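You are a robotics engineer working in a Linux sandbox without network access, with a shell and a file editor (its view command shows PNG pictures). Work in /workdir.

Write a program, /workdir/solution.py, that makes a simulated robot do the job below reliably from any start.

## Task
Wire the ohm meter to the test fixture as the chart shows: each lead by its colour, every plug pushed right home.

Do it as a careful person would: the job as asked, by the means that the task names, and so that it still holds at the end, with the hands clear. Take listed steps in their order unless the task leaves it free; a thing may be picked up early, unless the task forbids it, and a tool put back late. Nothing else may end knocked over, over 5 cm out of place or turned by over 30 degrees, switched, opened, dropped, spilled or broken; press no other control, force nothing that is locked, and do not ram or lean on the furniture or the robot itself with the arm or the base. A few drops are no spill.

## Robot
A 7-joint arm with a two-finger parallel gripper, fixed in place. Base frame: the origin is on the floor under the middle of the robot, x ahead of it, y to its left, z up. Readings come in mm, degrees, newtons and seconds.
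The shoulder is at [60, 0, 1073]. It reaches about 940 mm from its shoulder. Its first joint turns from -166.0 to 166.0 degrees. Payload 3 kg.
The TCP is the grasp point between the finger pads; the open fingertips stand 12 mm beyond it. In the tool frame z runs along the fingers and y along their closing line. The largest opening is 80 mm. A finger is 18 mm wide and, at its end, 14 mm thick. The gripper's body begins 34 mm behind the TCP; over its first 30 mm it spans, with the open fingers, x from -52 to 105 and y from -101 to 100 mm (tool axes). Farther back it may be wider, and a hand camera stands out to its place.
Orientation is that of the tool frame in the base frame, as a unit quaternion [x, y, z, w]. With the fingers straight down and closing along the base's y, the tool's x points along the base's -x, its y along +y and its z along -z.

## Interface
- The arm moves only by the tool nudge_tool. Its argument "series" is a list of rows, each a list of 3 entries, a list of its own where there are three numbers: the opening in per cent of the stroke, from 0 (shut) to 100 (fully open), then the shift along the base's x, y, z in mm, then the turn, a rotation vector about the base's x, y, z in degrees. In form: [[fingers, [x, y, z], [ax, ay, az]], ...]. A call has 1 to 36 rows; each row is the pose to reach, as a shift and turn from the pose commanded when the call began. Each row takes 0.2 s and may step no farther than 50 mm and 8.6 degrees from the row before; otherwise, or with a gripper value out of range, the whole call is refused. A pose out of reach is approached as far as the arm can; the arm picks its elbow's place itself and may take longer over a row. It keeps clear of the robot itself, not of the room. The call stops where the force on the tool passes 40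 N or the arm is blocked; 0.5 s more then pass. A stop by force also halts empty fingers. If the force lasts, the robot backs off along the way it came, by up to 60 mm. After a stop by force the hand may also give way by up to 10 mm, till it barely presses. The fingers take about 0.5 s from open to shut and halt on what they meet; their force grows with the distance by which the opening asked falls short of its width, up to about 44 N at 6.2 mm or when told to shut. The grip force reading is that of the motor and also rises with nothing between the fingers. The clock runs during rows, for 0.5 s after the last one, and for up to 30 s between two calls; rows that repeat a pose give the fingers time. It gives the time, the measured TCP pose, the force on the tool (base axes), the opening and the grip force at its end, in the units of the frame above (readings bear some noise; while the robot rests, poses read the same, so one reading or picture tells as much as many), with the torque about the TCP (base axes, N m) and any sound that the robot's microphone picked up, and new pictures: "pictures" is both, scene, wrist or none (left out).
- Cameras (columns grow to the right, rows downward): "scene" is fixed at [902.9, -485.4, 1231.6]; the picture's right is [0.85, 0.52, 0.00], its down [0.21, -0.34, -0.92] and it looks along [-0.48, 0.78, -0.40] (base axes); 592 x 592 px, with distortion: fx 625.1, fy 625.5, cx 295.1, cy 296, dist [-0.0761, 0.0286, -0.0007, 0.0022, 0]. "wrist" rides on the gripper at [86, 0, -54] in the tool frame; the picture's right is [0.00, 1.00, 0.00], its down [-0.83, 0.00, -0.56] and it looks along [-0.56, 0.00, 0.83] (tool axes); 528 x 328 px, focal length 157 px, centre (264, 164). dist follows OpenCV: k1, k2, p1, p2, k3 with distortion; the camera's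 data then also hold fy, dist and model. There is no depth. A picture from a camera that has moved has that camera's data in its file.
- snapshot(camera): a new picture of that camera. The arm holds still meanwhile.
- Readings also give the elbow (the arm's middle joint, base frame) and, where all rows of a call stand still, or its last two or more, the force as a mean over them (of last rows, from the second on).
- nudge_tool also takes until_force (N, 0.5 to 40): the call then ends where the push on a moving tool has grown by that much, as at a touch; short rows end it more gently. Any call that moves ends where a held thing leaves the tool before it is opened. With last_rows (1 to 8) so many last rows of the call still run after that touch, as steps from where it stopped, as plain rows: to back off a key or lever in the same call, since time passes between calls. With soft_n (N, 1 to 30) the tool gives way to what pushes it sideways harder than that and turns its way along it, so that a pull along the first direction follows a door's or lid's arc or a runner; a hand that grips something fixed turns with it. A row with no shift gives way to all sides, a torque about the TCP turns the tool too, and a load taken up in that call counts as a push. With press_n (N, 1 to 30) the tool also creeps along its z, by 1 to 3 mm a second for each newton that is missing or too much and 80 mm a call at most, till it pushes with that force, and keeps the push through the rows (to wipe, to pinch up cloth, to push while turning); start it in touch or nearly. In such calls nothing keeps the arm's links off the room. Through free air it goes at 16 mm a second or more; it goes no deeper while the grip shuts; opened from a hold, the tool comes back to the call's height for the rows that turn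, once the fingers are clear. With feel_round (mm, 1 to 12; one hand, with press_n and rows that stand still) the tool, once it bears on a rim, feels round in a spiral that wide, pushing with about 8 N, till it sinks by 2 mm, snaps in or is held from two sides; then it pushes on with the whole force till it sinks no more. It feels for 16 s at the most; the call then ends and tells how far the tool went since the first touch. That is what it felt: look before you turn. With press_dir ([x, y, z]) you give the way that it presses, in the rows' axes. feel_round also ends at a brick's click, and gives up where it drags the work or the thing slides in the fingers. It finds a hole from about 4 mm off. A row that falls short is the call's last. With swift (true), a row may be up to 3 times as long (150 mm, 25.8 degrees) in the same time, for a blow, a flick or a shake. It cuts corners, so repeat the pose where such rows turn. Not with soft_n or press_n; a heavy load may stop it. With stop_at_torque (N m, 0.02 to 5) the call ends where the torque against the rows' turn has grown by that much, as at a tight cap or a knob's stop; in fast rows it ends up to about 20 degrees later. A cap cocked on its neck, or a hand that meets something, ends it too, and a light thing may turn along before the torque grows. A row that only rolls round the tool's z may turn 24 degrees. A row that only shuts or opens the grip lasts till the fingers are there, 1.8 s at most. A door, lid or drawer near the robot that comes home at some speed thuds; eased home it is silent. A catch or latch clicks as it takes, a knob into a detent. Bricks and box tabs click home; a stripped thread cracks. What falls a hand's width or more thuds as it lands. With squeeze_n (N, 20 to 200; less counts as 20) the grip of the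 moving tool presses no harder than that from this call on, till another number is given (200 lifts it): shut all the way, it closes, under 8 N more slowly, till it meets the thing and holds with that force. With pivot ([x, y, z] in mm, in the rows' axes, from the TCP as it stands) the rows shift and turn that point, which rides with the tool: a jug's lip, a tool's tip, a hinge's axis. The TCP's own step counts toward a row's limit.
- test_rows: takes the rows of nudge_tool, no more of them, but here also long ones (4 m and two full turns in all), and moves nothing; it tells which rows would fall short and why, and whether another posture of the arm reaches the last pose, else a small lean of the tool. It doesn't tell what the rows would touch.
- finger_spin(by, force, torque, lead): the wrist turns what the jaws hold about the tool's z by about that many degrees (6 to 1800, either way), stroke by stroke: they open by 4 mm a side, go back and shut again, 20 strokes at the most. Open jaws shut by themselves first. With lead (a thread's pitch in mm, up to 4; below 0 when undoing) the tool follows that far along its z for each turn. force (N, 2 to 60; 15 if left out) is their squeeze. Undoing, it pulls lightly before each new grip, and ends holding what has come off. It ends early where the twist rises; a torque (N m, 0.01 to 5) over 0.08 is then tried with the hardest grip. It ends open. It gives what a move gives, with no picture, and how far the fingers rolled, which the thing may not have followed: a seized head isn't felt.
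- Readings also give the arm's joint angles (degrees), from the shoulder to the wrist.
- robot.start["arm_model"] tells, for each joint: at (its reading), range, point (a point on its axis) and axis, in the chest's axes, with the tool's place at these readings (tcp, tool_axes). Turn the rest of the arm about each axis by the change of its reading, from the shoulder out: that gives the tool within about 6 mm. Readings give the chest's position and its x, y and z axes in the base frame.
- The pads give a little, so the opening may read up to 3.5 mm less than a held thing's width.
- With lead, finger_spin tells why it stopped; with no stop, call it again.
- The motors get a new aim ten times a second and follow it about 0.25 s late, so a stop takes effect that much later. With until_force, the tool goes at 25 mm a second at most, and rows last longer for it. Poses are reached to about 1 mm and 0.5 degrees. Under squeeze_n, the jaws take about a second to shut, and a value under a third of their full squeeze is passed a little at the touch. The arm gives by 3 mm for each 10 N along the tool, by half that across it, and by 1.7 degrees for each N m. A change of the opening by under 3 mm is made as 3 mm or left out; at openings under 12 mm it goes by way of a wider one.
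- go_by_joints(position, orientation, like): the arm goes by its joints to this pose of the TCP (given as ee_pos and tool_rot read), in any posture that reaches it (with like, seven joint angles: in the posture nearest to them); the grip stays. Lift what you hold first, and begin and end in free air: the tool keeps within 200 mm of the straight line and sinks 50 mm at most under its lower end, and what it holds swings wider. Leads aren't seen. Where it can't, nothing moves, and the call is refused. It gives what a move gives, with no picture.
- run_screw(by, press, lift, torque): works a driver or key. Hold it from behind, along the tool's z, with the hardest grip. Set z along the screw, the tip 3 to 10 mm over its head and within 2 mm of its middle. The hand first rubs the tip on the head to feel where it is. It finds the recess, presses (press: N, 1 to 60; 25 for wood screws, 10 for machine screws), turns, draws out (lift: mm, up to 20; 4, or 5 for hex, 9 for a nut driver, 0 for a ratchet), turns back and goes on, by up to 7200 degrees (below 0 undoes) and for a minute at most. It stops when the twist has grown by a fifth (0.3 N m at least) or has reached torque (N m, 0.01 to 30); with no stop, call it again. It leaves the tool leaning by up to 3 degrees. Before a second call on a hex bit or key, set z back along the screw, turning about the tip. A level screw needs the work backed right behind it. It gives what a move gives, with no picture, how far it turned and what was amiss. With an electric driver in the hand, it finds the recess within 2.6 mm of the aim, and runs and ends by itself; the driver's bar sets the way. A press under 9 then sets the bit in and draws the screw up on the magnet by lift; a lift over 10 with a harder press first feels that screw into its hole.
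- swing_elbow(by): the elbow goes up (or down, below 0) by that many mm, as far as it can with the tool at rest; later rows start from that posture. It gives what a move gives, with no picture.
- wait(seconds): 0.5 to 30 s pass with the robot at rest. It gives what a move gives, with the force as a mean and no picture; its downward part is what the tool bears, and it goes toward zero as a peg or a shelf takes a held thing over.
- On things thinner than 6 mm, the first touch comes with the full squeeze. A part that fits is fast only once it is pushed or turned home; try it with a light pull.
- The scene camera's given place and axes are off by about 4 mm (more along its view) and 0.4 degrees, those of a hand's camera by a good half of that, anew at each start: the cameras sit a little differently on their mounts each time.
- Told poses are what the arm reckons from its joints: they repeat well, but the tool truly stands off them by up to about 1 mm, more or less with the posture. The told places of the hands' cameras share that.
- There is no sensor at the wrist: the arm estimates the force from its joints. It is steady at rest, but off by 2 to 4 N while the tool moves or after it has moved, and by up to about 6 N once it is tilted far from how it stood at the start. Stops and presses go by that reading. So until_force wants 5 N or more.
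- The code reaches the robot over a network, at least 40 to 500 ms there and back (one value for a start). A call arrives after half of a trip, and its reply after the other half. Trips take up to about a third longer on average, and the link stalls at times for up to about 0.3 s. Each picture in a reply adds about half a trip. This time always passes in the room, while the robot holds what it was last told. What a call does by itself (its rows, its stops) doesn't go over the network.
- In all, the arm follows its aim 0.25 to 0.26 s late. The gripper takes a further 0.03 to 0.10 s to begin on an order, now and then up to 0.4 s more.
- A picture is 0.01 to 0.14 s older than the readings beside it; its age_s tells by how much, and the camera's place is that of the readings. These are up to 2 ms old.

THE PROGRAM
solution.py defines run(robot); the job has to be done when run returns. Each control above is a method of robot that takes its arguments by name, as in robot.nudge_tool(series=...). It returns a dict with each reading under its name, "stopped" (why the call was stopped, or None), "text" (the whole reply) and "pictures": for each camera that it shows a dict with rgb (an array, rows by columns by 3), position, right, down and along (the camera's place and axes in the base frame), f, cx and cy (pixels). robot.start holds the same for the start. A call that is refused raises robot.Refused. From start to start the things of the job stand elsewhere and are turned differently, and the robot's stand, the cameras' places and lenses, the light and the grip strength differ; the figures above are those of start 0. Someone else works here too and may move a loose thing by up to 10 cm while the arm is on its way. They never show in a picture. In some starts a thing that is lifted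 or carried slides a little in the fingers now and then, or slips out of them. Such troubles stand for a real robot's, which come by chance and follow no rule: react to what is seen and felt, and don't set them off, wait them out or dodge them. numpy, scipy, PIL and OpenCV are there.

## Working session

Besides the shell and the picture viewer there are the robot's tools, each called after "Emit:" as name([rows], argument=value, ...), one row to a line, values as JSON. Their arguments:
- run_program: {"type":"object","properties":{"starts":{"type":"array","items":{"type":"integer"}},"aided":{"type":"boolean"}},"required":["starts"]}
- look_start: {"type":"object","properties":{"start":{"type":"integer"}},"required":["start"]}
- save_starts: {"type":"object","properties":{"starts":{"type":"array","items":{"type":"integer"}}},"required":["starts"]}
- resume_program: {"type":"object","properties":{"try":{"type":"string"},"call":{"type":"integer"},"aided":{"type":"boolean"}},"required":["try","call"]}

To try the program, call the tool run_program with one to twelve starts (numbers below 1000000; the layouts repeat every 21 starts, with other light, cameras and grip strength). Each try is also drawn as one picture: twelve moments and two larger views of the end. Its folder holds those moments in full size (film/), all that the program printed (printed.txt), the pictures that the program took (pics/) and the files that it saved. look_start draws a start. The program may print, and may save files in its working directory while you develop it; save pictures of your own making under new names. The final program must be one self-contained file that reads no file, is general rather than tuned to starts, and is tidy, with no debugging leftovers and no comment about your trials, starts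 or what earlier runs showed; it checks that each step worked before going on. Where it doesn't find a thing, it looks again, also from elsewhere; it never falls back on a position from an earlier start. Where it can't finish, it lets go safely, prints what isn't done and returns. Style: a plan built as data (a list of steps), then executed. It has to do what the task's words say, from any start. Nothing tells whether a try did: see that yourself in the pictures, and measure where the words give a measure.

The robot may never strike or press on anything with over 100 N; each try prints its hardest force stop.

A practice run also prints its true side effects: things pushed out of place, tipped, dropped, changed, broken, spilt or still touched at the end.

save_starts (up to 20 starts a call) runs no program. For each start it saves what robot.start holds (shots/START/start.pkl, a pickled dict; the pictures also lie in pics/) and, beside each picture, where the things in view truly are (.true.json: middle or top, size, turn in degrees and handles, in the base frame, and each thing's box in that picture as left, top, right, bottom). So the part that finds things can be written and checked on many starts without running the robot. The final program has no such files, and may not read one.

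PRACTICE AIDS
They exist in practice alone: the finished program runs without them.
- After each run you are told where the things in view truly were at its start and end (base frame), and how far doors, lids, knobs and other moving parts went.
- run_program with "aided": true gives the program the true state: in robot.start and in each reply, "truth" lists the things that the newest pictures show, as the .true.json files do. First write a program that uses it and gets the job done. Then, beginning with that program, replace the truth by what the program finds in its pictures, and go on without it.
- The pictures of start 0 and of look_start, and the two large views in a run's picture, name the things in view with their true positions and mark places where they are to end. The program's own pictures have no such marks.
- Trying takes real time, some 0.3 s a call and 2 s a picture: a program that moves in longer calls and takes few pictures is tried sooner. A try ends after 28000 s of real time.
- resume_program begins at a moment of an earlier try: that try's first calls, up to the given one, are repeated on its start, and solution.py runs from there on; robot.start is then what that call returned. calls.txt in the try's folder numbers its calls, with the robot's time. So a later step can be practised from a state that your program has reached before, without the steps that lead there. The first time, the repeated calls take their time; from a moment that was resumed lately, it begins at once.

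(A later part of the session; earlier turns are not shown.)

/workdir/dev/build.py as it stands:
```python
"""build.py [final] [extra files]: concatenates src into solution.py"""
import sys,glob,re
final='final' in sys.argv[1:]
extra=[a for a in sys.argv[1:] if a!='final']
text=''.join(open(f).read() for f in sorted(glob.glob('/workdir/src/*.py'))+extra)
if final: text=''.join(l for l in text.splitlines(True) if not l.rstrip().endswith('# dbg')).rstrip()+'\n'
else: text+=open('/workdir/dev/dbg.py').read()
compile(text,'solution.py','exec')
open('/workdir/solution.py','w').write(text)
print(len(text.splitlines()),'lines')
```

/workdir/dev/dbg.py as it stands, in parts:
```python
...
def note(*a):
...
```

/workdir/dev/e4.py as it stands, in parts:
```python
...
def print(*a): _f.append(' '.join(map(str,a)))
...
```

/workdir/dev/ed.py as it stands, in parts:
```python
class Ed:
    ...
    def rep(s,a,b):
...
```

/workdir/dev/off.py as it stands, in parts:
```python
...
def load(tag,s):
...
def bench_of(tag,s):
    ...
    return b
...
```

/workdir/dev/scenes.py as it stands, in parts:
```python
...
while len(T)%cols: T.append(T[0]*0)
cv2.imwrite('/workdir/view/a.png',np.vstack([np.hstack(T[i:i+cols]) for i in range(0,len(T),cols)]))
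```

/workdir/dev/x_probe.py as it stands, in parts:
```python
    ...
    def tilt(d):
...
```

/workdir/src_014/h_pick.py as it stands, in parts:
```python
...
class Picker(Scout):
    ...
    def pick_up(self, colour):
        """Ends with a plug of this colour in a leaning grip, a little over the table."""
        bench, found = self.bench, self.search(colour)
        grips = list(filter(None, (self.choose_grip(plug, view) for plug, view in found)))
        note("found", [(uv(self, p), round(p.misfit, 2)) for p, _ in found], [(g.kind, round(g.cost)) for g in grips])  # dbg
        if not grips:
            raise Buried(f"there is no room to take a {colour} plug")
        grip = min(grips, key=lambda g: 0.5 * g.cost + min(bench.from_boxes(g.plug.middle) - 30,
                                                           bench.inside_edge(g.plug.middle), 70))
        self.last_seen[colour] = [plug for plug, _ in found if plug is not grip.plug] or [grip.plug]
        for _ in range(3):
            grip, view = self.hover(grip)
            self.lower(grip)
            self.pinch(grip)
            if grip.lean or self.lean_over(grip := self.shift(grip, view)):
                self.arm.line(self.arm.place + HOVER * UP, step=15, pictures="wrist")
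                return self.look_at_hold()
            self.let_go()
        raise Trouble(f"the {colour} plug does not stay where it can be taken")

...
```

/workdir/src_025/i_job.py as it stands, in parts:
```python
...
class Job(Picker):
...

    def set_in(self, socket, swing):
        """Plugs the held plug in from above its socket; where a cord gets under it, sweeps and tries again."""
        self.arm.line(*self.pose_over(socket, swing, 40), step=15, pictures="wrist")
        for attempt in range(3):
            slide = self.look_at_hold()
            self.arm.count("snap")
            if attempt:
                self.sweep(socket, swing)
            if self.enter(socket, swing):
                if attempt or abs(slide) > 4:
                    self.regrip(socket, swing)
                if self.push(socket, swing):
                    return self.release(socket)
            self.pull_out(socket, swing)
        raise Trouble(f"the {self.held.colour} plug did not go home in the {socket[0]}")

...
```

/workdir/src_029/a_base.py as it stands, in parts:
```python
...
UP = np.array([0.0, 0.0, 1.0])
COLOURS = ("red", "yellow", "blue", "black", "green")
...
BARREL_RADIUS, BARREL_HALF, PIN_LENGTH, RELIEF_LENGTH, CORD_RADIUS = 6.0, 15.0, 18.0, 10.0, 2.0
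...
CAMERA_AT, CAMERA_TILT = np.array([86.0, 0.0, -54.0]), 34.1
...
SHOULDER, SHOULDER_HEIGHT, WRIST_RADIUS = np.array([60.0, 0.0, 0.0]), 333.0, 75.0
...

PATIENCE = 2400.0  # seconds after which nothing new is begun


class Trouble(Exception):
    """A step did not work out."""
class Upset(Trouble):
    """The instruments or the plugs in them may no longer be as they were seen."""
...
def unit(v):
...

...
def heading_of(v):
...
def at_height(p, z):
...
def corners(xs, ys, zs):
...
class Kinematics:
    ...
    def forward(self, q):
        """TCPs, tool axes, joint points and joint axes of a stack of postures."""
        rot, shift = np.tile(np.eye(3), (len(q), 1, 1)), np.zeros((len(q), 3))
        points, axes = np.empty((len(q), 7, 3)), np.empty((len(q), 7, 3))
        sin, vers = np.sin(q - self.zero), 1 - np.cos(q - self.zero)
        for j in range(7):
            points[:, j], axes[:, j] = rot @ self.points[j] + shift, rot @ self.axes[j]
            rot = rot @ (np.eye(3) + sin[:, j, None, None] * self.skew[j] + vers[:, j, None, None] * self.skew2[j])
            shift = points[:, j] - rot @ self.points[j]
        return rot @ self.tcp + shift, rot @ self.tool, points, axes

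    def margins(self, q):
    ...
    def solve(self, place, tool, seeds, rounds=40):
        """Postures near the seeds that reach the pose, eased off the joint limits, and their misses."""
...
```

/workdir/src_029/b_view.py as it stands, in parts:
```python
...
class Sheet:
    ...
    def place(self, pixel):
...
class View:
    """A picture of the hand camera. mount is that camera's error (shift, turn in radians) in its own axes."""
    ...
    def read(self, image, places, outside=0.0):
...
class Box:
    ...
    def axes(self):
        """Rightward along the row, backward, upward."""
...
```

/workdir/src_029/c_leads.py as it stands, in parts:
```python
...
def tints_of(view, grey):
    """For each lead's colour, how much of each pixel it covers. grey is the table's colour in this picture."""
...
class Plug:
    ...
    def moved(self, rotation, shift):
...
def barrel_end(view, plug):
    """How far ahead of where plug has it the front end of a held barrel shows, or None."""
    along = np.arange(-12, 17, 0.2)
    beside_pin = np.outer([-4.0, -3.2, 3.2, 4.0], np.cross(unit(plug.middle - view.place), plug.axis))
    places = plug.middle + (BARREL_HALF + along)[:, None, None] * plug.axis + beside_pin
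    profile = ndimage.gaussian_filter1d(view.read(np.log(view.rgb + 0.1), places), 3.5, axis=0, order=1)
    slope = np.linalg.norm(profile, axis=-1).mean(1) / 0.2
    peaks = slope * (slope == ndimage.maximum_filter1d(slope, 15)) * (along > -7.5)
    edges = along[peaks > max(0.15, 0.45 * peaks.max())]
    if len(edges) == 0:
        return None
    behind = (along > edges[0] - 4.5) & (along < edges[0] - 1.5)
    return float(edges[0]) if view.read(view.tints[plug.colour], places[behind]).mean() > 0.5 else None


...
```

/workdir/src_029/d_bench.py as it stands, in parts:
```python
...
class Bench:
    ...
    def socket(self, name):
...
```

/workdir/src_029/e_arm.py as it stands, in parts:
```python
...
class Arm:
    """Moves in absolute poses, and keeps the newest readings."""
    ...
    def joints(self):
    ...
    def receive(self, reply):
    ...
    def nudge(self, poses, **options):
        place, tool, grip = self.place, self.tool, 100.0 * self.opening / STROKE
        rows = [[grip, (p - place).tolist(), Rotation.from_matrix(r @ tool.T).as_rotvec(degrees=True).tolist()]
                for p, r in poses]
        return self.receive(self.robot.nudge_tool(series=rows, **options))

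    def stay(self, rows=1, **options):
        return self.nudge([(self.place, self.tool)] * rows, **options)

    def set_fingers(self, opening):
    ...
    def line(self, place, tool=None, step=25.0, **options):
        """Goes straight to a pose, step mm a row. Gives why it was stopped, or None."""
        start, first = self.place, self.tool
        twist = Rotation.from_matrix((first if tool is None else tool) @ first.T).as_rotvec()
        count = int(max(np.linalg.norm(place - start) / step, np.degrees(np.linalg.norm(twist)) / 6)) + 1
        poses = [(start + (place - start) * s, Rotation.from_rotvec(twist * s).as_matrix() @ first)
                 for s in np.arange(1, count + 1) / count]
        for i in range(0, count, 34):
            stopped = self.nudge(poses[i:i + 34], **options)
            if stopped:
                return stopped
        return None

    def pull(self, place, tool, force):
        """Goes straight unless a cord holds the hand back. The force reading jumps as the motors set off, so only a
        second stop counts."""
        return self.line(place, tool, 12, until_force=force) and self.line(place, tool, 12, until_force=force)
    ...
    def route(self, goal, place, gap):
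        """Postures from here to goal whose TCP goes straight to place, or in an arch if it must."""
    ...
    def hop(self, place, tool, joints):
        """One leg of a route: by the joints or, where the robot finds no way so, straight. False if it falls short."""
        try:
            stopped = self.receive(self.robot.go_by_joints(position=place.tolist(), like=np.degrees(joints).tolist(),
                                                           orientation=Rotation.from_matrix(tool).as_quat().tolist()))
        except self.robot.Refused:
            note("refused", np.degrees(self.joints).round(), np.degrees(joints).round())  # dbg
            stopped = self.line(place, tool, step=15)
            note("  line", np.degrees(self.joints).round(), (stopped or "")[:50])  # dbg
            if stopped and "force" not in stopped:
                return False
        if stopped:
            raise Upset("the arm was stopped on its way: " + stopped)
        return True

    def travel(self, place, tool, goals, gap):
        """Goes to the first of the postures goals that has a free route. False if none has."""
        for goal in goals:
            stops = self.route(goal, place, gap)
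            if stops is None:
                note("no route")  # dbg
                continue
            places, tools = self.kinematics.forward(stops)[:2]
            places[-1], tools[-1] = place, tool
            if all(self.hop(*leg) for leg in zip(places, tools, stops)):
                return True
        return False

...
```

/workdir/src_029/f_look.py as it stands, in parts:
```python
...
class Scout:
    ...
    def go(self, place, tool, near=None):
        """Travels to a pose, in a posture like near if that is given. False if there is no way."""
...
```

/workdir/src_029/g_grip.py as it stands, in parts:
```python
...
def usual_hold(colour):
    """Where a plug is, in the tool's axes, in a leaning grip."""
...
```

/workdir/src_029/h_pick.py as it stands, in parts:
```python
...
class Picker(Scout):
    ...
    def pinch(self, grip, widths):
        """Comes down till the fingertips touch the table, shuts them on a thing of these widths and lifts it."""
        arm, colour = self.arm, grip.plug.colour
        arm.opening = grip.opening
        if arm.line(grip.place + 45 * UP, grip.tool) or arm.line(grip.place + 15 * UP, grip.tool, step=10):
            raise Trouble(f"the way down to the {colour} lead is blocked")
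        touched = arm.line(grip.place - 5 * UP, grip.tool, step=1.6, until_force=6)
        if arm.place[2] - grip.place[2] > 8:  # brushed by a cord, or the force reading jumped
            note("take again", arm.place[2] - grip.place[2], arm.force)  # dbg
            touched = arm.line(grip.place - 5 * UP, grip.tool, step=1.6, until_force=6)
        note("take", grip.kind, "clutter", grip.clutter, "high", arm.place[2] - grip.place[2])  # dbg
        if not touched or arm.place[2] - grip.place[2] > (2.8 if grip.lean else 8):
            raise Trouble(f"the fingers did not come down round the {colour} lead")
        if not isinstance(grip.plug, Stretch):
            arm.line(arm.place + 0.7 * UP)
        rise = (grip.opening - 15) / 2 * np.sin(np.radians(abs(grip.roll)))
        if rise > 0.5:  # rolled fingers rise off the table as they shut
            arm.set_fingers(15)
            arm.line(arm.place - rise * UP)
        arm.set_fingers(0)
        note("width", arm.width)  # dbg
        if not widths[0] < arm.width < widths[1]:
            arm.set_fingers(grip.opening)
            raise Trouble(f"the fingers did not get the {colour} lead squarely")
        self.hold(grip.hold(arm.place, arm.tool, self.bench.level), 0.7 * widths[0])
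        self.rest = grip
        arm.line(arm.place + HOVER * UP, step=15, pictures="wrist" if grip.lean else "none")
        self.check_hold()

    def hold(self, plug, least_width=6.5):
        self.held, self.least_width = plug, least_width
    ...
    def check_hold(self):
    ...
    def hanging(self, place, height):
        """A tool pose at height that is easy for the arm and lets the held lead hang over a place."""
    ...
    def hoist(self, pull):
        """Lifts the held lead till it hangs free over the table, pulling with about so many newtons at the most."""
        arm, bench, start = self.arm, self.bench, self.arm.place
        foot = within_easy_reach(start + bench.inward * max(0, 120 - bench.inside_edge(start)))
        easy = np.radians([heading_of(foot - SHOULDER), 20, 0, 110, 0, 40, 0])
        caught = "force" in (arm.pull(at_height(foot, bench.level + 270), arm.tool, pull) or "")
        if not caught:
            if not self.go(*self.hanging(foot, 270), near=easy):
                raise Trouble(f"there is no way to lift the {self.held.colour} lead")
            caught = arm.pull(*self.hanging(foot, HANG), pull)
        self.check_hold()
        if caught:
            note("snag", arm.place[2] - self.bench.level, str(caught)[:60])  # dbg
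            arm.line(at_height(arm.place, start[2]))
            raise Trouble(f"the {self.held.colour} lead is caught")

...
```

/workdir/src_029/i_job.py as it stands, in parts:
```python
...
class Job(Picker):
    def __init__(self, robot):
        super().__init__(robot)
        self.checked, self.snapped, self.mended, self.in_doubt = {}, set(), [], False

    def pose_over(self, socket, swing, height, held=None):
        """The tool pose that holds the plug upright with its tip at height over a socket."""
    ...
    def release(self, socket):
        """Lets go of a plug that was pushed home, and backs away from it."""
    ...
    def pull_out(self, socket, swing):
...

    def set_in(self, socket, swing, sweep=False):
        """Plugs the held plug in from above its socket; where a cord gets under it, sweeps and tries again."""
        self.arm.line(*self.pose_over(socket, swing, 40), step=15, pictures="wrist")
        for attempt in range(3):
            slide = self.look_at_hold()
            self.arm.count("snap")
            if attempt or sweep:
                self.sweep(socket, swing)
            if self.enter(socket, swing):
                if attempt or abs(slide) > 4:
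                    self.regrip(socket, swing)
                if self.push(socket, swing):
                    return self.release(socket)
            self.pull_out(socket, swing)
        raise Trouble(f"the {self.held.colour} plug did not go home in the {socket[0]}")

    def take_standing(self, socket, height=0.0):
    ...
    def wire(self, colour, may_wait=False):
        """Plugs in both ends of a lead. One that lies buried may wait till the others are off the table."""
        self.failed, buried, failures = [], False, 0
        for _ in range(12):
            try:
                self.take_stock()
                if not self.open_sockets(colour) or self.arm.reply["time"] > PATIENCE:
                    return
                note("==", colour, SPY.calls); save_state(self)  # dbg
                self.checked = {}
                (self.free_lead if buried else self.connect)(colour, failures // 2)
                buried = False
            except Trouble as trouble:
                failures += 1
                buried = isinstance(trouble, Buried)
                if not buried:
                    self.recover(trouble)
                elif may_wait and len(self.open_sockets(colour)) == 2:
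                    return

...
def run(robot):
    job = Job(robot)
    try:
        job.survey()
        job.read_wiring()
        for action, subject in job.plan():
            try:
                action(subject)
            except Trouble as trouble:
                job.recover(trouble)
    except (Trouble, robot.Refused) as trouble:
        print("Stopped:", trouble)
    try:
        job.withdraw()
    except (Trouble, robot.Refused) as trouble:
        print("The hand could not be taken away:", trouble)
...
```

```bash
cd /workdir && cat > dev/_probe.py <<'E'
def run(robot):
    arm = Arm(robot); arm.opening = 0; K = arm.kinematics
    D = lambda q: np.degrees(q).round().astype(int).tolist()
    def gbj(place, tool, q):
        try:
            k = {} if q is None else dict(like=np.degrees(q).tolist())
            arm.receive(robot.go_by_joints(position=place.tolist(), orientation=Rotation.from_matrix(tool).as_quat().tolist(), **k))
            return True
        except robot.Refused as e: return False
    def tries(name, p, t, q):
        q0 = arm.joints
        s = np.linspace(0, 1, 21)[:, None]; P = K.forward(q0 + s * (q - q0))[0]; L = P[0] + s * (P[-1] - P[0])
        print(name, D(q0), '->', D(q), 'off %.0f sink %.0f' % (np.linalg.norm(P - L, axis=1).max(), min(P[0, 2], P[-1, 2]) - P[:, 2].min()), end=' ')
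        V = [('plain', p, q), ('again', p, q), ('like+', p, q + np.radians([8, 0, -8, 0, 0, 0, 0])), ('like-', p, q - np.radians([8, 0, -8, 0, 0, 0, 0])),
             ('p+3', p + 3, q), ('p-3', p - 3, q), ('like25', p, q + np.radians([25, 0, -25, 0, 0, 0, 0])), ('like-25', p, q - np.radians([25, 0, -25, 0, 0, 0, 0])),
             ('out30', p + 30 * unit(at_height(p - SHOULDER, 0)), q), ('nolike', p, None)]
        for n, pp, qq in V:
            if gbj(pp, t, qq): print(n, D(arm.joints)); return True
        print('NONE')
    def toq(name, q):
        q = np.radians(q); p, t = K.forward(q[None])[:2]; return tries(name, p[0], t[0], q)
    def easy(name, shift):
        p = arm.place + shift; return tries(name, p, arm.tool, K.solve(p, arm.tool, [np.radians([heading_of(p - SHOULDER), 20, 0, 110, 0, 40, 0])])[0][0])
    arm.line(arm.place + [30, -30, 0]); easy('e0', 0)
    toq('A', [132,12,-99,132,28,43,36]); toq('leg', [108,-11,-77,134,21,43,27])
    toq('A', [143,12,-112,135,36,48,3]); easy('up', 100 * UP)
    toq('A', [-82,18,123,138,-33,63,64]); toq('leg', [12,-15,25,143,-1,52,20])
    toq('A', [142,52,-86,136,86,57,-24]); toq('leg', [141,63,-93,140,86,58,-50])
E
python3 dev/build.py final dev/_probe.py
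```

```text
1794 lines
```

Emit:
resume_program(try="029_start66", call=149)

```text
start 66: the program ran to its end; ended at 326 s after 46 calls; force stops 0; side effects: ts yellow lead b is still touched; picture: runs/033_start66/film.png
truly, at the start (base frame, mm): red lead middle [265.0, 606.0, 742.0]; red plug middle [388.0, 521.0, 746.0], turned -121.0 degrees; red plug middle [361.0, 491.0, 746.0], turned -127.0 degrees; yellow lead middle [400.0, 222.0, 730.0]; yellow plug middle [326.0, 351.0, 746.0], turned 18.0 degrees; yellow plug middle [364.0, 364.0, 746.0], turned 18.0 degrees; blue lead middle [712.0, 303.0, 742.0]; blue plug middle [704.0, 153.0, 746.0], turned 177.0 degrees; blue plug middle [664.0, 161.0, 746.0], turned -170.0 degrees; black lead middle [179.0, 545.0, 742.0]; black plug middle [304.0, 463.0, 746.0], turned 25.0 degrees; black plug middle [278.0, 433.0, 746.0], turned -118.0 degrees; green lead middle [519.0, 318.0, 742.0]; green plug middle [399.0, 407.0, 746.0], turned -158.0 degrees; green plug middle [427.0, 436.0, 746.0], turned 58.0 degrees; test fixture middle [586.0, 480.0, 777.0], turned -52.0 degrees
truly, at the end (base frame, mm): red lead middle [265.0, 606.0, 742.0]; red plug middle [388.0, 521.0, 746.0], turned -114.0 degrees; red plug middle [361.0, 491.0, 746.0], turned -112.0 degrees; yellow lead middle [512.0, 331.0, 873.0]; yellow plug middle [550.0, 370.0, 746.0], turned -26.0 degrees; yellow plug middle [400.0, 391.0, 940.0], turned 118.0 degrees; blue lead middle [515.0, 554.0, 833.0]; blue plug middle [581.0, 425.0, 806.0], turned 62.0 degrees; blue plug middle [376.0, 624.0, 806.0], turned 42.0 degrees; black lead middle [179.0, 545.0, 742.0]; black plug middle [304.0, 463.0, 746.0],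 turned 25.0 degrees; black plug middle [278.0, 433.0, 746.0], turned -118.0 degrees; green lead middle [519.0, 318.0, 742.0]; green plug middle [399.0, 407.0, 746.0], turned 118.0 degrees; green plug middle [427.0, 436.0, 746.0], turned 84.0 degrees; test fixture middle [586.0, 480.0, 777.0], turned -52.0 degrees
e0 [156, 46, -138, 103, 48, 91, -34] -> [54, -26, 0, 107, 3, 73, -3] off 293 sink 268 nolike [154, 47, -138, 103, 49, 92, -34]
A [154, 47, -138, 103, 49, 92, -34] -> [132, 12, -99, 132, 28, 43, 36] off 74 sink 0 plain [130, 14, -98, 132, 31, 44, 34]
leg [130, 14, -98, 132, 31, 44, 34] -> [108, -11, -77, 134, 21, 43, 27] off 21 sink 21 like-25 [90, -5, -60, 134, 30, 45, 21]
A [90, -5, -60, 134, 30, 45, 21] -> [143, 12, -112, 135, 36, 48, 3] off 34 sink 31 like-25 [94, -10, -62, 137, 9, 41, 22]
up [94, -10, -62, 137, 9, 41, 22] -> [31, -12, 0, 129, 18, 57, 18] off 11 sink 0 plain [31, -12, 0, 128, 18, 57, 18]
A [31, -12, 0, 128, 18, 57, 18] -> [-82, 18, 123, 138, -33, 63, 64] off 108 sink 63 nolike [9, -12, 29, 140, -11, 56, 47]
leg [9, -12, 29, 140, -11, 56, 47] -> [12, -15, 25, 143, -1, 52, 20] off 1 sink 0 plain [14, -15, 23, 143, -1, 52, 20]
A [14, -15, 23, 143, -1, 52, 20] -> [142, 52, -86, 136, 86, 57, -24] off 176 sink 125 plain [142, 49, -85, 136, 84, 54, -23]
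leg [142, 49, -85, 136, 84, 54, -23] -> [141, 63, -93, 140, 86, 58, -50] off 5 sink 0 p+3 [140, 60, -93, 139, 84, 56, -49]
```

```bash
cd /workdir && awk '$1>=205 {printf "%s %s %s; ", $1,$2,substr($4,1,1)}' runs/029_start72/calls.txt; echo; ls runs/029_start72/pics | tail -24 | grep png | tr '\n' ' '; python3 - <<'E'
import pickle,glob,collections
c=collections.Counter()
for f in glob.glob('/workdir/runs/028_start*/log.pkl'):
    for r in pickle.load(open(f,'rb')):
        for l in r['text'].split('\n'):
            if 'reach' in l: print(f[-10:-8],r.get('call'),l[:170])
E
```

```text
205 455.7 n; 206 457.3 g; 207 458.8 g; 208 460.4 g; 209 461.4 n; 210 462.8 g; 211 464.3 g; 212 466.3 g; 213 467.2 n; 214 468.5 g; 215 469.6 g; 216 470.8 g; 217 471.7 n; 218 474.4 n; 219 475.6 g; 220 476.9 g; 221 478.2 g; 222 479.7 g; 223 480.6 n; 224 482.5 n; 225 484.0 n; 226 487.1 n; 227 488.1 n; 228 489.4 n; 229 491.1 n; 230 500.5 n; 231 502.4 g; 232 504.1 g; 233 505.8 g; 234 521.9 n; 235 527.2 n; 236 529.5 n; 237 532.2 n; 238 539.1 n; 239 540.6 g; 240 542.2 g; 241 544.0 g; 242 545.8 g; 243 547.4 g; 244 549.0 g; 245 550.4 n; 246 552.6 n; 247 555.1 n; 248 556.6 n; 249 560.2 n; 250 561.3 n; 251 563.8 n; 252 565.3 n; 253 567.1 g; 254 568.8 g; 255 570.4 g; 256 572.0 g; 257 573.4 n; 258 575.1 n; 259 576.6 n; 260 578.3 n; 261 579.8 g; 262 581.3 g; 263 582.8 g; 264 583.8 n; 265 585.1 g; 266 586.4 g; 267 587.5 g; 268 588.4 n; 269 589.9 g; 270 591.1 g; 271 593.2 g; 272 594.1 n; 273 596.4 g; 274 597.7 g; 275 599.9 g; 276 601.4 g; 277 602.7 g; 278 604.1 g; 279 605.7 n; 280 607.4 n; 281 608.9 n; 282 612.0 n; 283 612.9 n; 284 614.2 n; 285 615.9 n; 286 625.4 n; 287 627.0 g; 288 629.5 n; 289 631.7 n; 290 633.6 n; 291 634.8 n; 292 635.7 n; 293 636.8 n; 294 638.7 g; 295 640.3 g; 296 642.0 g; 297 643.7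 g; 298 645.3 g; 299 646.7 n; 300 648.5 n; 301 649.6 n; 302 651.3 n; 303 652.9 g; 304 654.4 g; 305 655.3 n; 
256_wrist.png 261_wrist.png 267_wrist.png 273_wrist.png 291_wrist.png 299_wrist.png 311_wrist.png 316_wrist.png 320_wrist.png 327_wrist.png 333_wrist.png 360_wrist.png 
```

View /workdir/runs/029_start72/film.png

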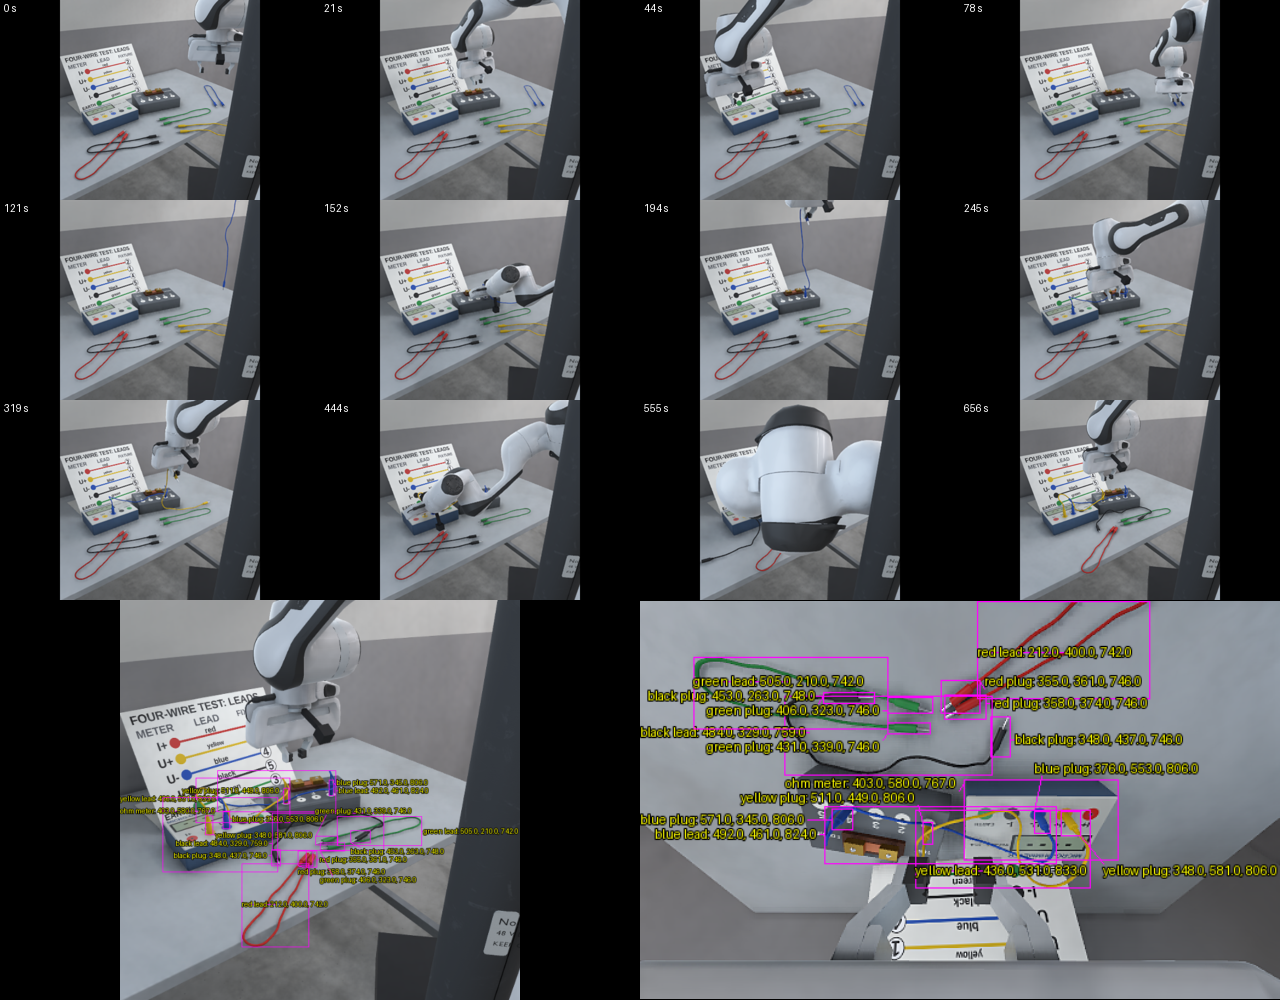

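```bash
cd /workdir && cat > dev/mont.py <<'E'
"""mont.py run:pic,pic ...: crops of wrist pictures"""
import sys,cv2,numpy as np
T=[]
for a in sys.argv[1:]:
    r,ps=a.split(':')
    for p in ps.split(','):
        im=cv2.imread(f'/workdir/runs/{r}/pics/{int(p):03d}_wrist.png')[40:300,134:394]
        im=cv2.resize(im,None,fx=1.2,fy=1.2); cv2.putText(im,f'{r[-2:]}:{p}',(4,16),0,0.6,(0,255,255),2); T.append(im)
while len(T)%4: T.append(0*T[0])
cv2.imwrite('/workdir/view/a.png',np.vstack([np.hstack(T[i:i+4]) for i in range(0,len(T),4)]))
E
python3 - <<'E'
import glob,json,numpy as np
for s in (61,68,72):
    out=[]
    for f in sorted(glob.glob(f'/workdir/runs/029_start{s}/pics/*_wrist.json')):
        j=json.load(open(f)); out.append((int(f.split('/')[-1][:3]),np.array(j['position'])))
    print(s,[(a[0],b[0]) for a,b in zip(out,out[1:]) if np.linalg.norm(a[1]-b[1])<15])
E
```

```text
61 [(70, 78), (126, 132), (177, 184), (225, 231), (273, 279), (317, 324), (362, 368), (414, 420), (458, 464), (492, 498), (532, 534), (598, 604), (637, 644)]
68 [(63, 71), (107, 114), (157, 164), (214, 221), (261, 268), (298, 305), (339, 341), (350, 352), (413, 419), (451, 457), (484, 490), (503, 509), (585, 591), (609, 620), (645, 651)]
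72 [(64, 72), (112, 119), (161, 167), (188, 195), (221, 228), (267, 273), (291, 299), (327, 333)]
```

```bash
cd /workdir && for s in 61 68; do ls runs/029_start$s/pics | grep wrist.png | cut -c1-3 | awk '$1>300' | tr '\n' ' '; echo; done; python3 dev/mont.py 029_start72:291,299 029_start61:492,498,532,534 029_start68:484,490,503,509,609,620
```

```text
313 317 324 336 349 353 357 362 368 388 400 404 408 414 420 438 455 458 464 478 489 492 498 512 524 528 532 534 538 542 548 585 589 593 598 604 620 632 637 644 655 666 672 677 
305 318 331 335 339 341 345 350 352 356 360 366 399 403 408 413 419 435 448 451 457 470 481 484 490 503 509 530 534 538 544 573 577 581 585 591 609 620 640 645 651 663 674 680 685 
```

View /workdir/view/a.png

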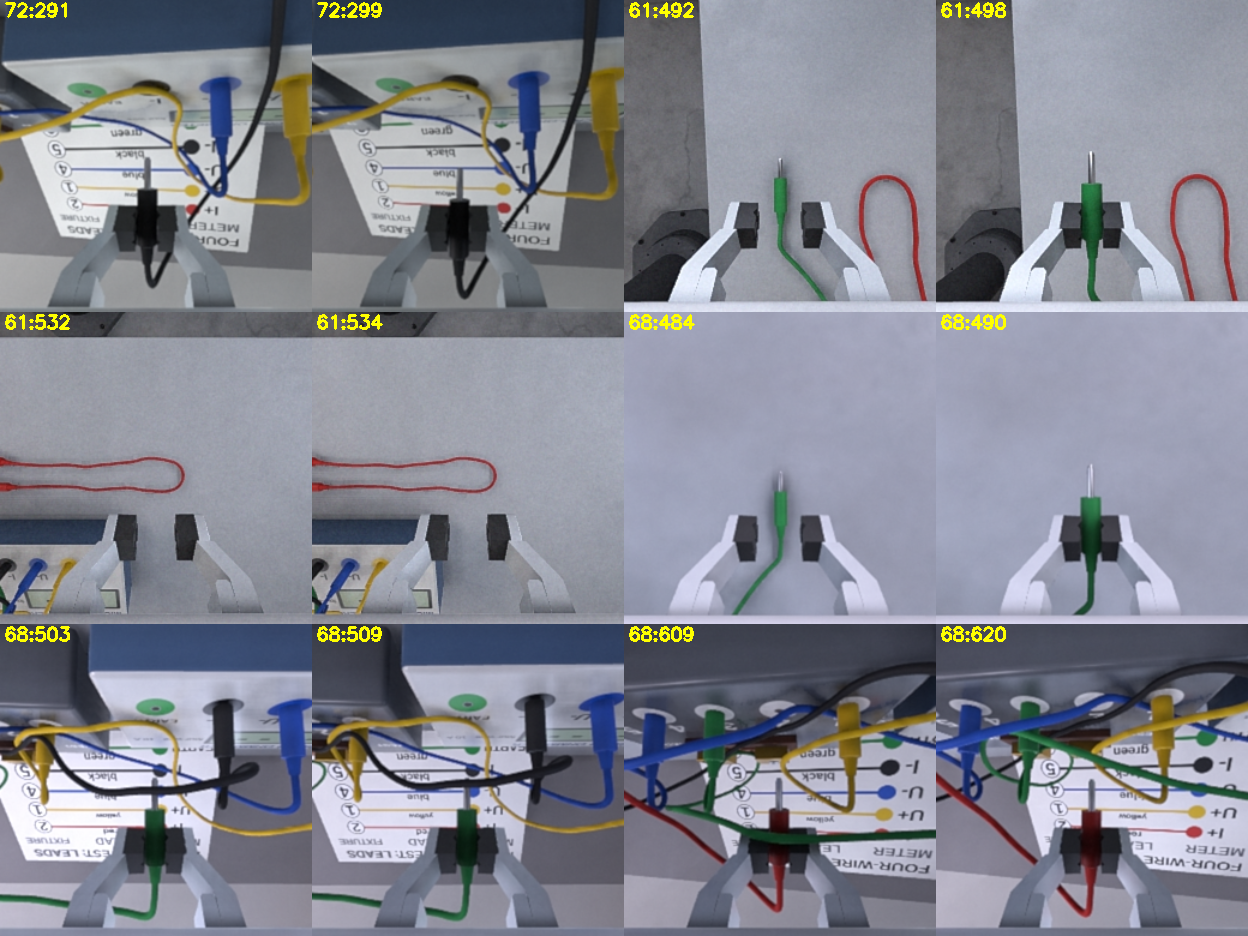

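```bash
cd /workdir && cat >> dev/off.py <<'E'
def view_from_file(run,n,width=10.6,mount=np.zeros(6)):
    import json
    j=json.load(open(f'/workdir/runs/{run}/pics/{n:03d}_wrist.json')); j['rgb']=cv2.imread(f'/workdir/runs/{run}/pics/{n:03d}_wrist.png')[...,::-1].copy()
    a=np.radians(CAMERA_TILT); C=np.array([[0,1,0],[-np.cos(a),0,-np.sin(a)],[-np.sin(a),0,np.cos(a)]]).T
    tool=Rotation.from_matrix(np.column_stack([j['right'],j['down'],j['along']])@C.T)
    return View(dict(pictures=dict(wrist=j),ee_pos=np.array(j['position'])-tool.as_matrix()@CAMERA_AT,tool_rot=tool.as_quat(),width=width),mount)
E
cat > dev/t_b.py <<'E'
exec(open('/workdir/dev/off.py').read())
for run,ref,ns in (('029_start61',492,(464,478,498,512)),('029_start68',484,(490,503,509))):
    grey=np.median(view_from_file(run,ref).rgb[60:200,230:300].reshape(-1,3),0)
    for n in ns:
        v=view_from_file(run,n); v.tints=tints_of(v,grey); p=usual_hold('green').moved(v.tool,v.tcp)
        along=np.arange(-12,8,1.0); side=np.outer([-4,-3.2,3.2,4],np.cross(unit(p.middle-v.place),p.axis))
        P=p.middle+(BARREL_HALF+along)[:,None,None]*p.axis+side
        print(run,n,barrel_end(v,p),(v.read(v.tints['green'],P).mean(1)*10).round().astype(int))
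E
python3 dev/t_b.py; python3 dev/mont.py 029_start61:464,478,498,512; awk '$1>=395 && $1<=470 {printf "%s %s %s; ", $1,$2,substr($4,1,1)}' runs/029_start61/calls.txt
```

```text
029_start61 464 0.7999999999999545 [10 10 10 10 10 10 10 10 10 10 10 10 10  5  0  0  0  0  0  0]
029_start61 478 None [ 9 10 10 10 10 10  9  9  9  9  9  9  7  0  0  0  0  0  0  0]
029_start61 498 1.5999999999999517 [10 10 10 10 10 10 10 10 10 10 10 10 10  9  2  0  0  0  0  0]
029_start61 512 3.799999999999944 [ 8  9  9 10 10  9 10  9  9 10 10 10  9  6  0  0  0  0  0  0]
029_start68 490 0.7999999999999545 [10 10 10 10 10 10 10 10 10 10 10 10 10  3  0  0  0  0  0  0]
029_start68 503 0.5999999999999552 [10 10 10  9  9  9  9 10 10 10  9  9  4  0  0  0  0  0  0  0]
029_start68 509 0.7999999999999545 [ 9 10 10  9  9  9 10 10 10 10  9  9  5  0  0  0  0  0  0  0]
395 917.0 n; 396 918.5 n; 397 920.2 g; 398 921.2 n; 399 922.9 n; 400 924.4 n; 401 927.6 n; 402 928.6 n; 403 929.9 n; 404 931.7 n; 405 933.3 g; 406 934.8 g; 407 937.0 n; 408 939.2 n; 409 949.9 n; 410 955.3 n; 411 962.0 n; 412 968.1 n; 413 969.7 g; 414 971.2 g; 415 972.6 n; 416 974.3 g; 417 975.9 g; 418 977.4 g; 419 979.0 g; 420 980.5 g; 421 982.1 n; 422 984.9 n; 423 986.1 n; 424 987.9 n; 425 989.7 g; 426 990.7 n; 427 992.6 g; 428 994.3 g; 429 995.3 n; 430 997.0 n; 431 998.6 n; 432 1002.0 n; 433 1003.0 n; 434 1004.4 n; 435 1006.2 n; 436 1008.0 g; 437 1009.6 g; 438 1011.9 n; 439 1014.5 n; 440 1022.3 n; 441 1027.8 n; 442 1033.7 n; 443 1038.5 n; 444 1040.1 g; 445 1041.7 g; 446 1043.1 n; 447 1045.3 n; 448 1048.8 n; 449 1053.4 n; 450 1054.6 n; 451 1056.3 n; 452 1058.4 n; 453 1060.2 n; 454 1062.0 g; 455 1063.8 g; 456 1065.5 g; 457 1066.4 n; 458 1067.9 g; 459 1069.4 g; 460 1070.6 g; 461 1071.6 n; 462 1073.1 g; 463 1075.1 g; 464 1076.4 g; 465 1078.2 n;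 466 1079.8 g; 467 1080.8 n; 468 1082.3 g; 469 1083.6 g; 470 1085.0 g; 
```

View /workdir/view/a.png

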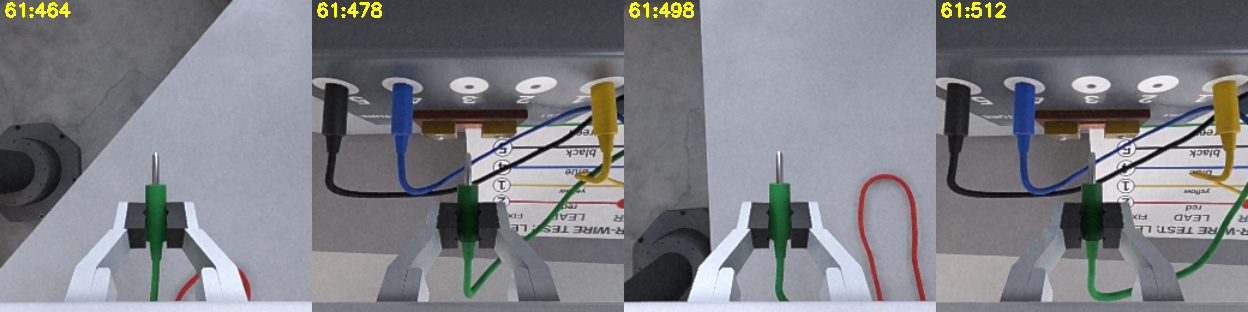

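```bash
cd /workdir && cat > dev/t_hold3.py <<'E'
exec(open('/workdir/dev/off.py').read())
import re
R=[]
for tag in ('021','025','028'):
  for d in sorted(glob.glob(f'/workdir/runs/{tag}_start*')):
    s=d.split('start')[1]; log=load(tag,s); b=bench_of(tag,s); L=open(d+'/dbg.txt').read().split('\n'); n=0; socket=None
    for i,line in enumerate(L):
        if m:=re.match(r'== (\w+)',line): colour=m[1]; socket=None
        if m:=re.match(r"carry \('(\w+)', (\d)\)",line): socket=(m[1],int(m[2]))
        if (m:=re.match(r'slide (\S+) T\(ax(\S+) tilt(\S+)\)',line)) and colour in COLOURS:
            v=View(log[n],b.mount); v.tints=tints_of(v,b.grey); p=usual_hold(colour).moved(v.tool,v.tcp)
            along=np.arange(-12,17,0.2); side=np.outer([-4,-3.2,3.2,4],np.cross(unit(p.middle-v.place),p.axis))
            P=p.middle+(BARREL_HALF+along)[:,None,None]*p.axis+side
            rest=[]
            for l in L[i+1:]:
                if l.startswith(('slide','==')): break
                rest.append(l)
            rest=' '.join(rest); out='high' if 'enter high' in rest else 'nosnap' if 'no snap' in rest else 'snap' if 'SNAP' in rest else '-'
            ring=None
            if socket:
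                g=corners(np.arange(-14,14.1,1),np.arange(-14,14.1,1),(2,))@b.boxes[socket[0]].axes.T+b.socket(socket)
                ring=np.array([v.read(v.tints[c],g).reshape(29,29) for c in COLOURS])
            R.append(dict(tag=tag,s=s,n=n,colour=colour,old=barrel_end(v,p),ax=int(m[2]),tilt=int(m[3]),rgb=v.read(np.log(v.rgb+0.1),P),tint=v.read(v.tints[colour],P),socket=socket,out=out,ring=ring,swept='sweep' in rest))
        if p:=re.findall(r'#(\d+)',line): n=int(p[-1])
pickle.dump(R,open('/workdir/dev/_holds.pkl','wb')); print(len(R))
E
timeout 570 python3 dev/t_hold3.py; cat > dev/t_hold4.py <<'E'
exec(open('/workdir/dev/off.py').read())
R=pickle.load(open('/workdir/dev/_holds.pkl','rb')); along=np.arange(-12,17,0.2)
def est(r,w,rgbw=1):
    prof=ndimage.gaussian_filter1d(np.concatenate([rgbw*r['rgb'],w*r['tint'][...,None]],-1),3.5,axis=0,order=1)
    slope=np.linalg.norm(prof,axis=-1).mean(1)/0.2
    peaks=slope*(slope==ndimage.maximum_filter1d(slope,15))*(along>-7.5)
    e=along[peaks>max(0.15,0.45*peaks.max())]
    if not len(e): return None
    return e[0] if r['tint'][(along>e[0]-4.5)&(along<e[0]-1.5)].mean()>0.5 else None
for name,sel in (('col',[r for r in R if r['colour']!='black']),('black',[r for r in R if r['colour']=='black'])):
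    for w,rw in ((0,1),(1,1),(2,1),(3,1),(2,0)):
        E=[est(r,w,rw) for r in sel]; d=np.array([e-r['ax'] for e,r in zip(E,sel) if e is not None and abs(r['tilt'])<20])
        print(name,w,rw,'mean %.2f sd %.2f'%(d.mean(),d.std()),'big',np.sort(d[abs(d)>2.7]),'None',[r['ax'] for e,r in zip(E,sel) if e is None])
rad=np.hypot(*np.meshgrid(np.arange(-14,14.1),np.arange(-14,14.1)))
S=[]
for r in R:
    if r['ring'] is None or r['out']=='-': continue
    cs=[i for i,c in enumerate(COLOURS) if not (r['socket'][0]=='meter' and c==r['colour'])]
    t=r['ring'][cs].max(0); S.append((float(((t>0.5)&(rad<8)&(rad>3.5)).sum()),r['out'],r['swept'],r['tag'],r['s'],r['n'],r['colour'],r['socket'][0][0]))
print(len(S),'bad:',[(int(s[0]),s[1],s[2],s[6],s[7]) for s in S if s[1]!='snap'])
print('good:',sorted(int(s[0]) for s in S if s[1]=='snap' and s[0]>4 and not s[2]))
E
python3 dev/t_hold4.py | tr -d "'"
```

```text
765
col 0 1 mean -0.11 sd 0.84 big [-4.  -3.4  3.8] None [-8, -10, -11, -10, -11, -9, -11]
col 1 1 mean -0.09 sd 0.82 big [-4. -3.] None [-8, -10, -11, -10, -11, -11]
col 2 1 mean -0.12 sd 0.82 big [-4. -3.] None [-10, -11, -10, -11, -11]
col 3 1 mean -0.14 sd 0.82 big [-4. -3.] None [-10, -11, -10, -11, -11]
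col 2 0 mean -0.17 sd 0.83 big [-3.8 -2.8] None [-10, -11, -10, -11, -11]
black 0 1 mean -0.15 sd 0.69 big [] None []
black 1 1 mean -0.08 sd 0.72 big [] None []
black 2 1 mean -0.03 sd 0.71 big [] None []
black 3 1 mean -0.00 sd 0.71 big [] None []
black 2 0 mean 0.03 sd 0.71 big [] None []
403 bad: [(148, nosnap, False, red, f), (0, nosnap, False, yellow, m), (0, nosnap, True, yellow, m), (0, nosnap, True, yellow, m), (0, nosnap, False, red, m), (0, nosnap, True, red, m), (3, nosnap, False, blue, f), (6, nosnap, True, blue, f), (0, nosnap, False, black, m), (4, nosnap, False, black, f), (4, nosnap, True, black, f), (0, nosnap, True, black, f), (0, nosnap, False, blue, m), (0, nosnap, True, blue, m), (0, nosnap, True, blue, m), (3, nosnap, False, red, f), (0, nosnap, False, blue, m), (0, nosnap, True, blue, m), (0, nosnap, True, blue, m), (4, nosnap, False, blue, f), (7, nosnap, True, blue, f), (5, nosnap, True, blue, f), (6, nosnap, False, blue, m), (4, nosnap, True, blue, m), (26, nosnap, False, yellow, m), (59, high, False, blue, f), (57, nosnap, True, blue, f), (3, nosnap, False, blue, m), (4, nosnap, True, blue, m), (3, nosnap, True, blue, m), (0, nosnap, False, blue, f), (3, nosnap, True, blue, f), (6, nosnap, True, blue, f), (8, nosnap, False, blue, f), (27, nosnap, True, blue, f), (3, nosnap, False, blue, m), (0, nosnap, True, blue, m), (0, nosnap, True, blue, m), (0, nosnap, False, black, m), (34, nosnap, False, green, m), (16, nosnap, False, yellow, f), (14, nosnap, False, red, f), (0, nosnap, False, yellow, m), (0, nosnap, False, yellow, m), (128, nosnap, False, black, m), (34, nosnap, False, yellow, f), (31, high, False, yellow, f), (0, nosnap, False, yellow, m), (1, nosnap, False, green, m), (2, nosnap, False, green, m), (0, nosnap, True, green, m), (5, nosnap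, False, red, f), (0, nosnap, False, black, m), (0, nosnap, False, red, m), (75, nosnap, False, yellow, f), (1, nosnap, False, green, m), (85, nosnap, False, red, f)]
good: [5, 5, 5, 5, 5, 5, 5, 5, 5, 5, 5, 5, 5, 5, 5, 5, 5, 6, 6, 6, 6, 6, 6, 6, 6, 6, 6, 6, 6, 6, 7, 7, 7, 7, 7, 7, 7, 7, 8, 8, 8, 8, 8, 8, 8, 8, 8, 8, 8, 8, 8, 9, 9, 9, 9, 9, 9, 9, 9, 9, 9, 9, 10, 10, 10, 10, 10, 10, 10, 11, 11, 11, 11, 11, 12, 12, 12, 12, 13, 14, 16, 17, 17, 18, 18, 18, 20, 20, 21, 22, 22, 23, 23, 23, 23, 25, 25, 27, 27, 30, 32, 32, 35, 36, 36, 37, 41, 43, 43, 45, 46, 49, 54, 58, 59, 62, 62, 63, 65, 66, 69, 72, 72, 77, 88, 90, 94, 95, 97, 119]
```

```bash
cd /workdir && python3 - <<'E'
import sys; sys.path.insert(0,'/workdir/dev')
from ed import Ed
with Ed('c_leads.py') as e:
    e.rep("""    profile = ndimage.gaussian_filter1d(view.read(np.log(view.rgb + 0.1), places), 3.5, axis=0, order=1)
""","""    image = np.dstack([np.log(view.rgb + 0.1), 3 * view.tints[plug.colour]])
    profile = ndimage.gaussian_filter1d(view.read(image, places), 3.5, axis=0, order=1)
""")
with Ed('a_base.py') as e:
    e.rep("""PATIENCE = 2400.0  # seconds after which nothing new is begun
""","""PATIENCE = 2400.0  # seconds after which nothing new is begun
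SHORT = "the arm can't get there"
""")
with Ed('e_arm.py') as e:
    e.rep("""        return self.receive(self.robot.nudge_tool(series=rows, **options))
""","""        try:
            return self.receive(self.robot.nudge_tool(series=rows, **options))
        except self.robot.Refused as refusal:
            raise Trouble(f"a move was refused: {refusal}") from refusal
""")
    e.rep("""        \"\"\"Goes straight to a pose, step mm a row. Gives why it was stopped, or None.\"\"\"""",
          """        \"\"\"Goes straight to a pose, step mm a row. Gives why it was stopped, SHORT, or None.\"\"\"""")
    e.rep("""            if stopped:
                return stopped
        return None

    def pull""","""            if stopped:
                return stopped
            if "out of reach" in self.reply["text"] and np.linalg.norm(self.place - place) > 20:
                return SHORT
        return None

    def pull""")
    e.rep("""            note("  line", np.degrees(self.joints).round(), (stopped or "")[:50])  # dbg
            if stopped and "force" not in stopped:
                return False
        if stopped:
            raise Upset("the arm was stopped on its way: " + stopped)
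        return True
""","""        if stopped and stopped != SHORT:
            raise Upset("the arm was stopped on its way: " + stopped)
        return not stopped
""")
    e.rep("""            note("refused", np.degrees(self.joints).round(), np.degrees(joints).round())  # dbg
""","""            note("refused", np.degrees(self.joints[:3]).round(), np.degrees(joints[:3]).round())  # dbg
""")
    e.rep("""        for goal in goals:
            stops = self.route(goal, place, gap)""","""        for goal in 2 * goals:
            stops = self.route(goal, place, gap)""")
    e.rep("""            if all(self.hop(*leg) for leg in zip(places, tools, stops)):
                return True
""","""            arrived = [self.hop(*leg) for leg in zip(places, tools, stops)][-1]
            if arrived and abs(self.joints - goal).max() < 1:
                return True
            note("posture off", arrived, np.degrees(self.joints).round(), np.degrees(goal).round())  # dbg
""")
    e.rep('''"""Goes to the first of the postures goals that has a free route. False if none has."""''',
          '''"""Goes to the first of the postures goals that it can get into by a free route. False if there is none."""''')
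with Ed('h_pick.py') as e:
    e.rep("""        easy = np.radians([heading_of(foot - SHOULDER), 20, 0, 110, 0, 40, 0])
""","""        out = unit(at_height(foot - SHOULDER, 0))
        easy = np.radians([heading_of(out), 20, 0, 110, 0, 40, 0])
""")
    e.rep("""            if not self.go(*self.hanging(foot, 270), near=easy):
""","""            if not any(self.go(*self.hanging(foot + farther * out, 270), near=easy) for farther in (0, 40, 80)):
""")
with Ed('i_job.py') as e:
    e.rep("""            self.check_hold()
            if stopped:
                arm.line(arm.place + 30 * back, step=10)""","""            self.check_hold()
            if stopped and stopped != SHORT:
                arm.line(arm.place + 30 * back, step=10)""")
    e.rep("""        self.checked, self.snapped, self.mended, self.in_doubt = {}, set(), [], False
""","""        self.checked, self.snapped, self.mended, self.in_doubt = {}, set(), [], False
        self.littered = set()  # sockets on which a cord may lie
""")
    e.rep("    def set_in(self, socket, swing, sweep=False):","    def set_in(self, socket, swing):")
    e.rep("            if attempt or sweep:\n","            if socket in self.littered:\n")
    e.rep("                if attempt or abs(slide) > 4:\n","                if socket in self.littered or abs(slide) > 4:\n")
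    e.rep("        for attempt in range(3):\n            slide","        for _ in range(3):\n            slide")
    e.rep("""                    return self.release(socket)
            self.pull_out(socket, swing)
""","""                    return self.release(socket)
            self.littered.add(socket)
            self.pull_out(socket, swing)
""")
    e.rep("""                    self.pull_out(socket, swing)
                    self.set_in(socket, swing, sweep=True)
""","""                    self.littered.add(socket)
                    self.pull_out(socket, swing)
                    self.set_in(socket, swing)
""")
    e.rep("""    except (Trouble, robot.Refused) as trouble:
        print("Stopped:", trouble)""","""    except Trouble as trouble:
        print("Stopped:", trouble)""")
    e.rep("""    except (Trouble, robot.Refused) as trouble:
        print("The hand""","""    except Trouble as trouble:
        print("The hand""")
t=open('/workdir/dev/dbg.py').read()
t=t.replace("            return r\n        return g","            if 'out of reach' in r['text']: note('   [%d] SHORT' % self.calls, [l[50:150] for l in r['text'].split('\\n') if 'out of reach' in l][0], 'of', len(k.get('series', [])), np.array(r['joint angles']).round())\n            return r\n        return g")
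open('/workdir/dev/dbg.py','w').write(t)
E
python3 dev/t_b.py | cut -c1-45; python3 dev/build.py final; python3 dev/lint.py; sed -n '/def hop/,/def look/p' src/e_arm.py
```

```text
029_start61 464 0.9999999999999538 [10 10 10 
029_start61 478 0.19999999999995666 [ 9 10 10
029_start61 498 1.5999999999999517 [10 10 10 
029_start61 512 1.3999999999999524 [ 8  9  9 
029_start68 490 0.5999999999999552 [10 10 10 
029_start68 503 -4.263256414560601e-14 [10 10
029_start68 509 0.19999999999995666 [ 9 10 10
1776 lines
undefined set()
long []
    def hop(self, place, tool, joints):
        """One leg of a route: by the joints or, where the robot finds no way so, straight. False if it falls short."""
        try:
            stopped = self.receive(self.robot.go_by_joints(position=place.tolist(), like=np.degrees(joints).tolist(),
                                                           orientation=Rotation.from_matrix(tool).as_quat().tolist()))
        except self.robot.Refused:
            note("refused", np.degrees(self.joints[:3]).round(), np.degrees(joints[:3]).round())  # dbg
            stopped = self.line(place, tool, step=15)
        if stopped and stopped != SHORT:
            raise Upset("the arm was stopped on its way: " + stopped)
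        return not stopped

    def travel(self, place, tool, goals, gap):
        """Goes to the first of the postures goals that it can get into by a free route. False if there is none."""
        for goal in 2 * goals:
            stops = self.route(goal, place, gap)
            if stops is None:
                note("no route")  # dbg
                continue
            places, tools = self.kinematics.forward(stops)[:2]
            places[-1], tools[-1] = place, tool
            arrived = [self.hop(*leg) for leg in zip(places, tools, stops)][-1]
            if arrived and abs(self.joints - goal).max() < 1:
                return True
            note("posture off", arrived, np.degrees(self.joints).round(), np.degrees(goal).round())  # dbg
        return False

    def look(self):
```

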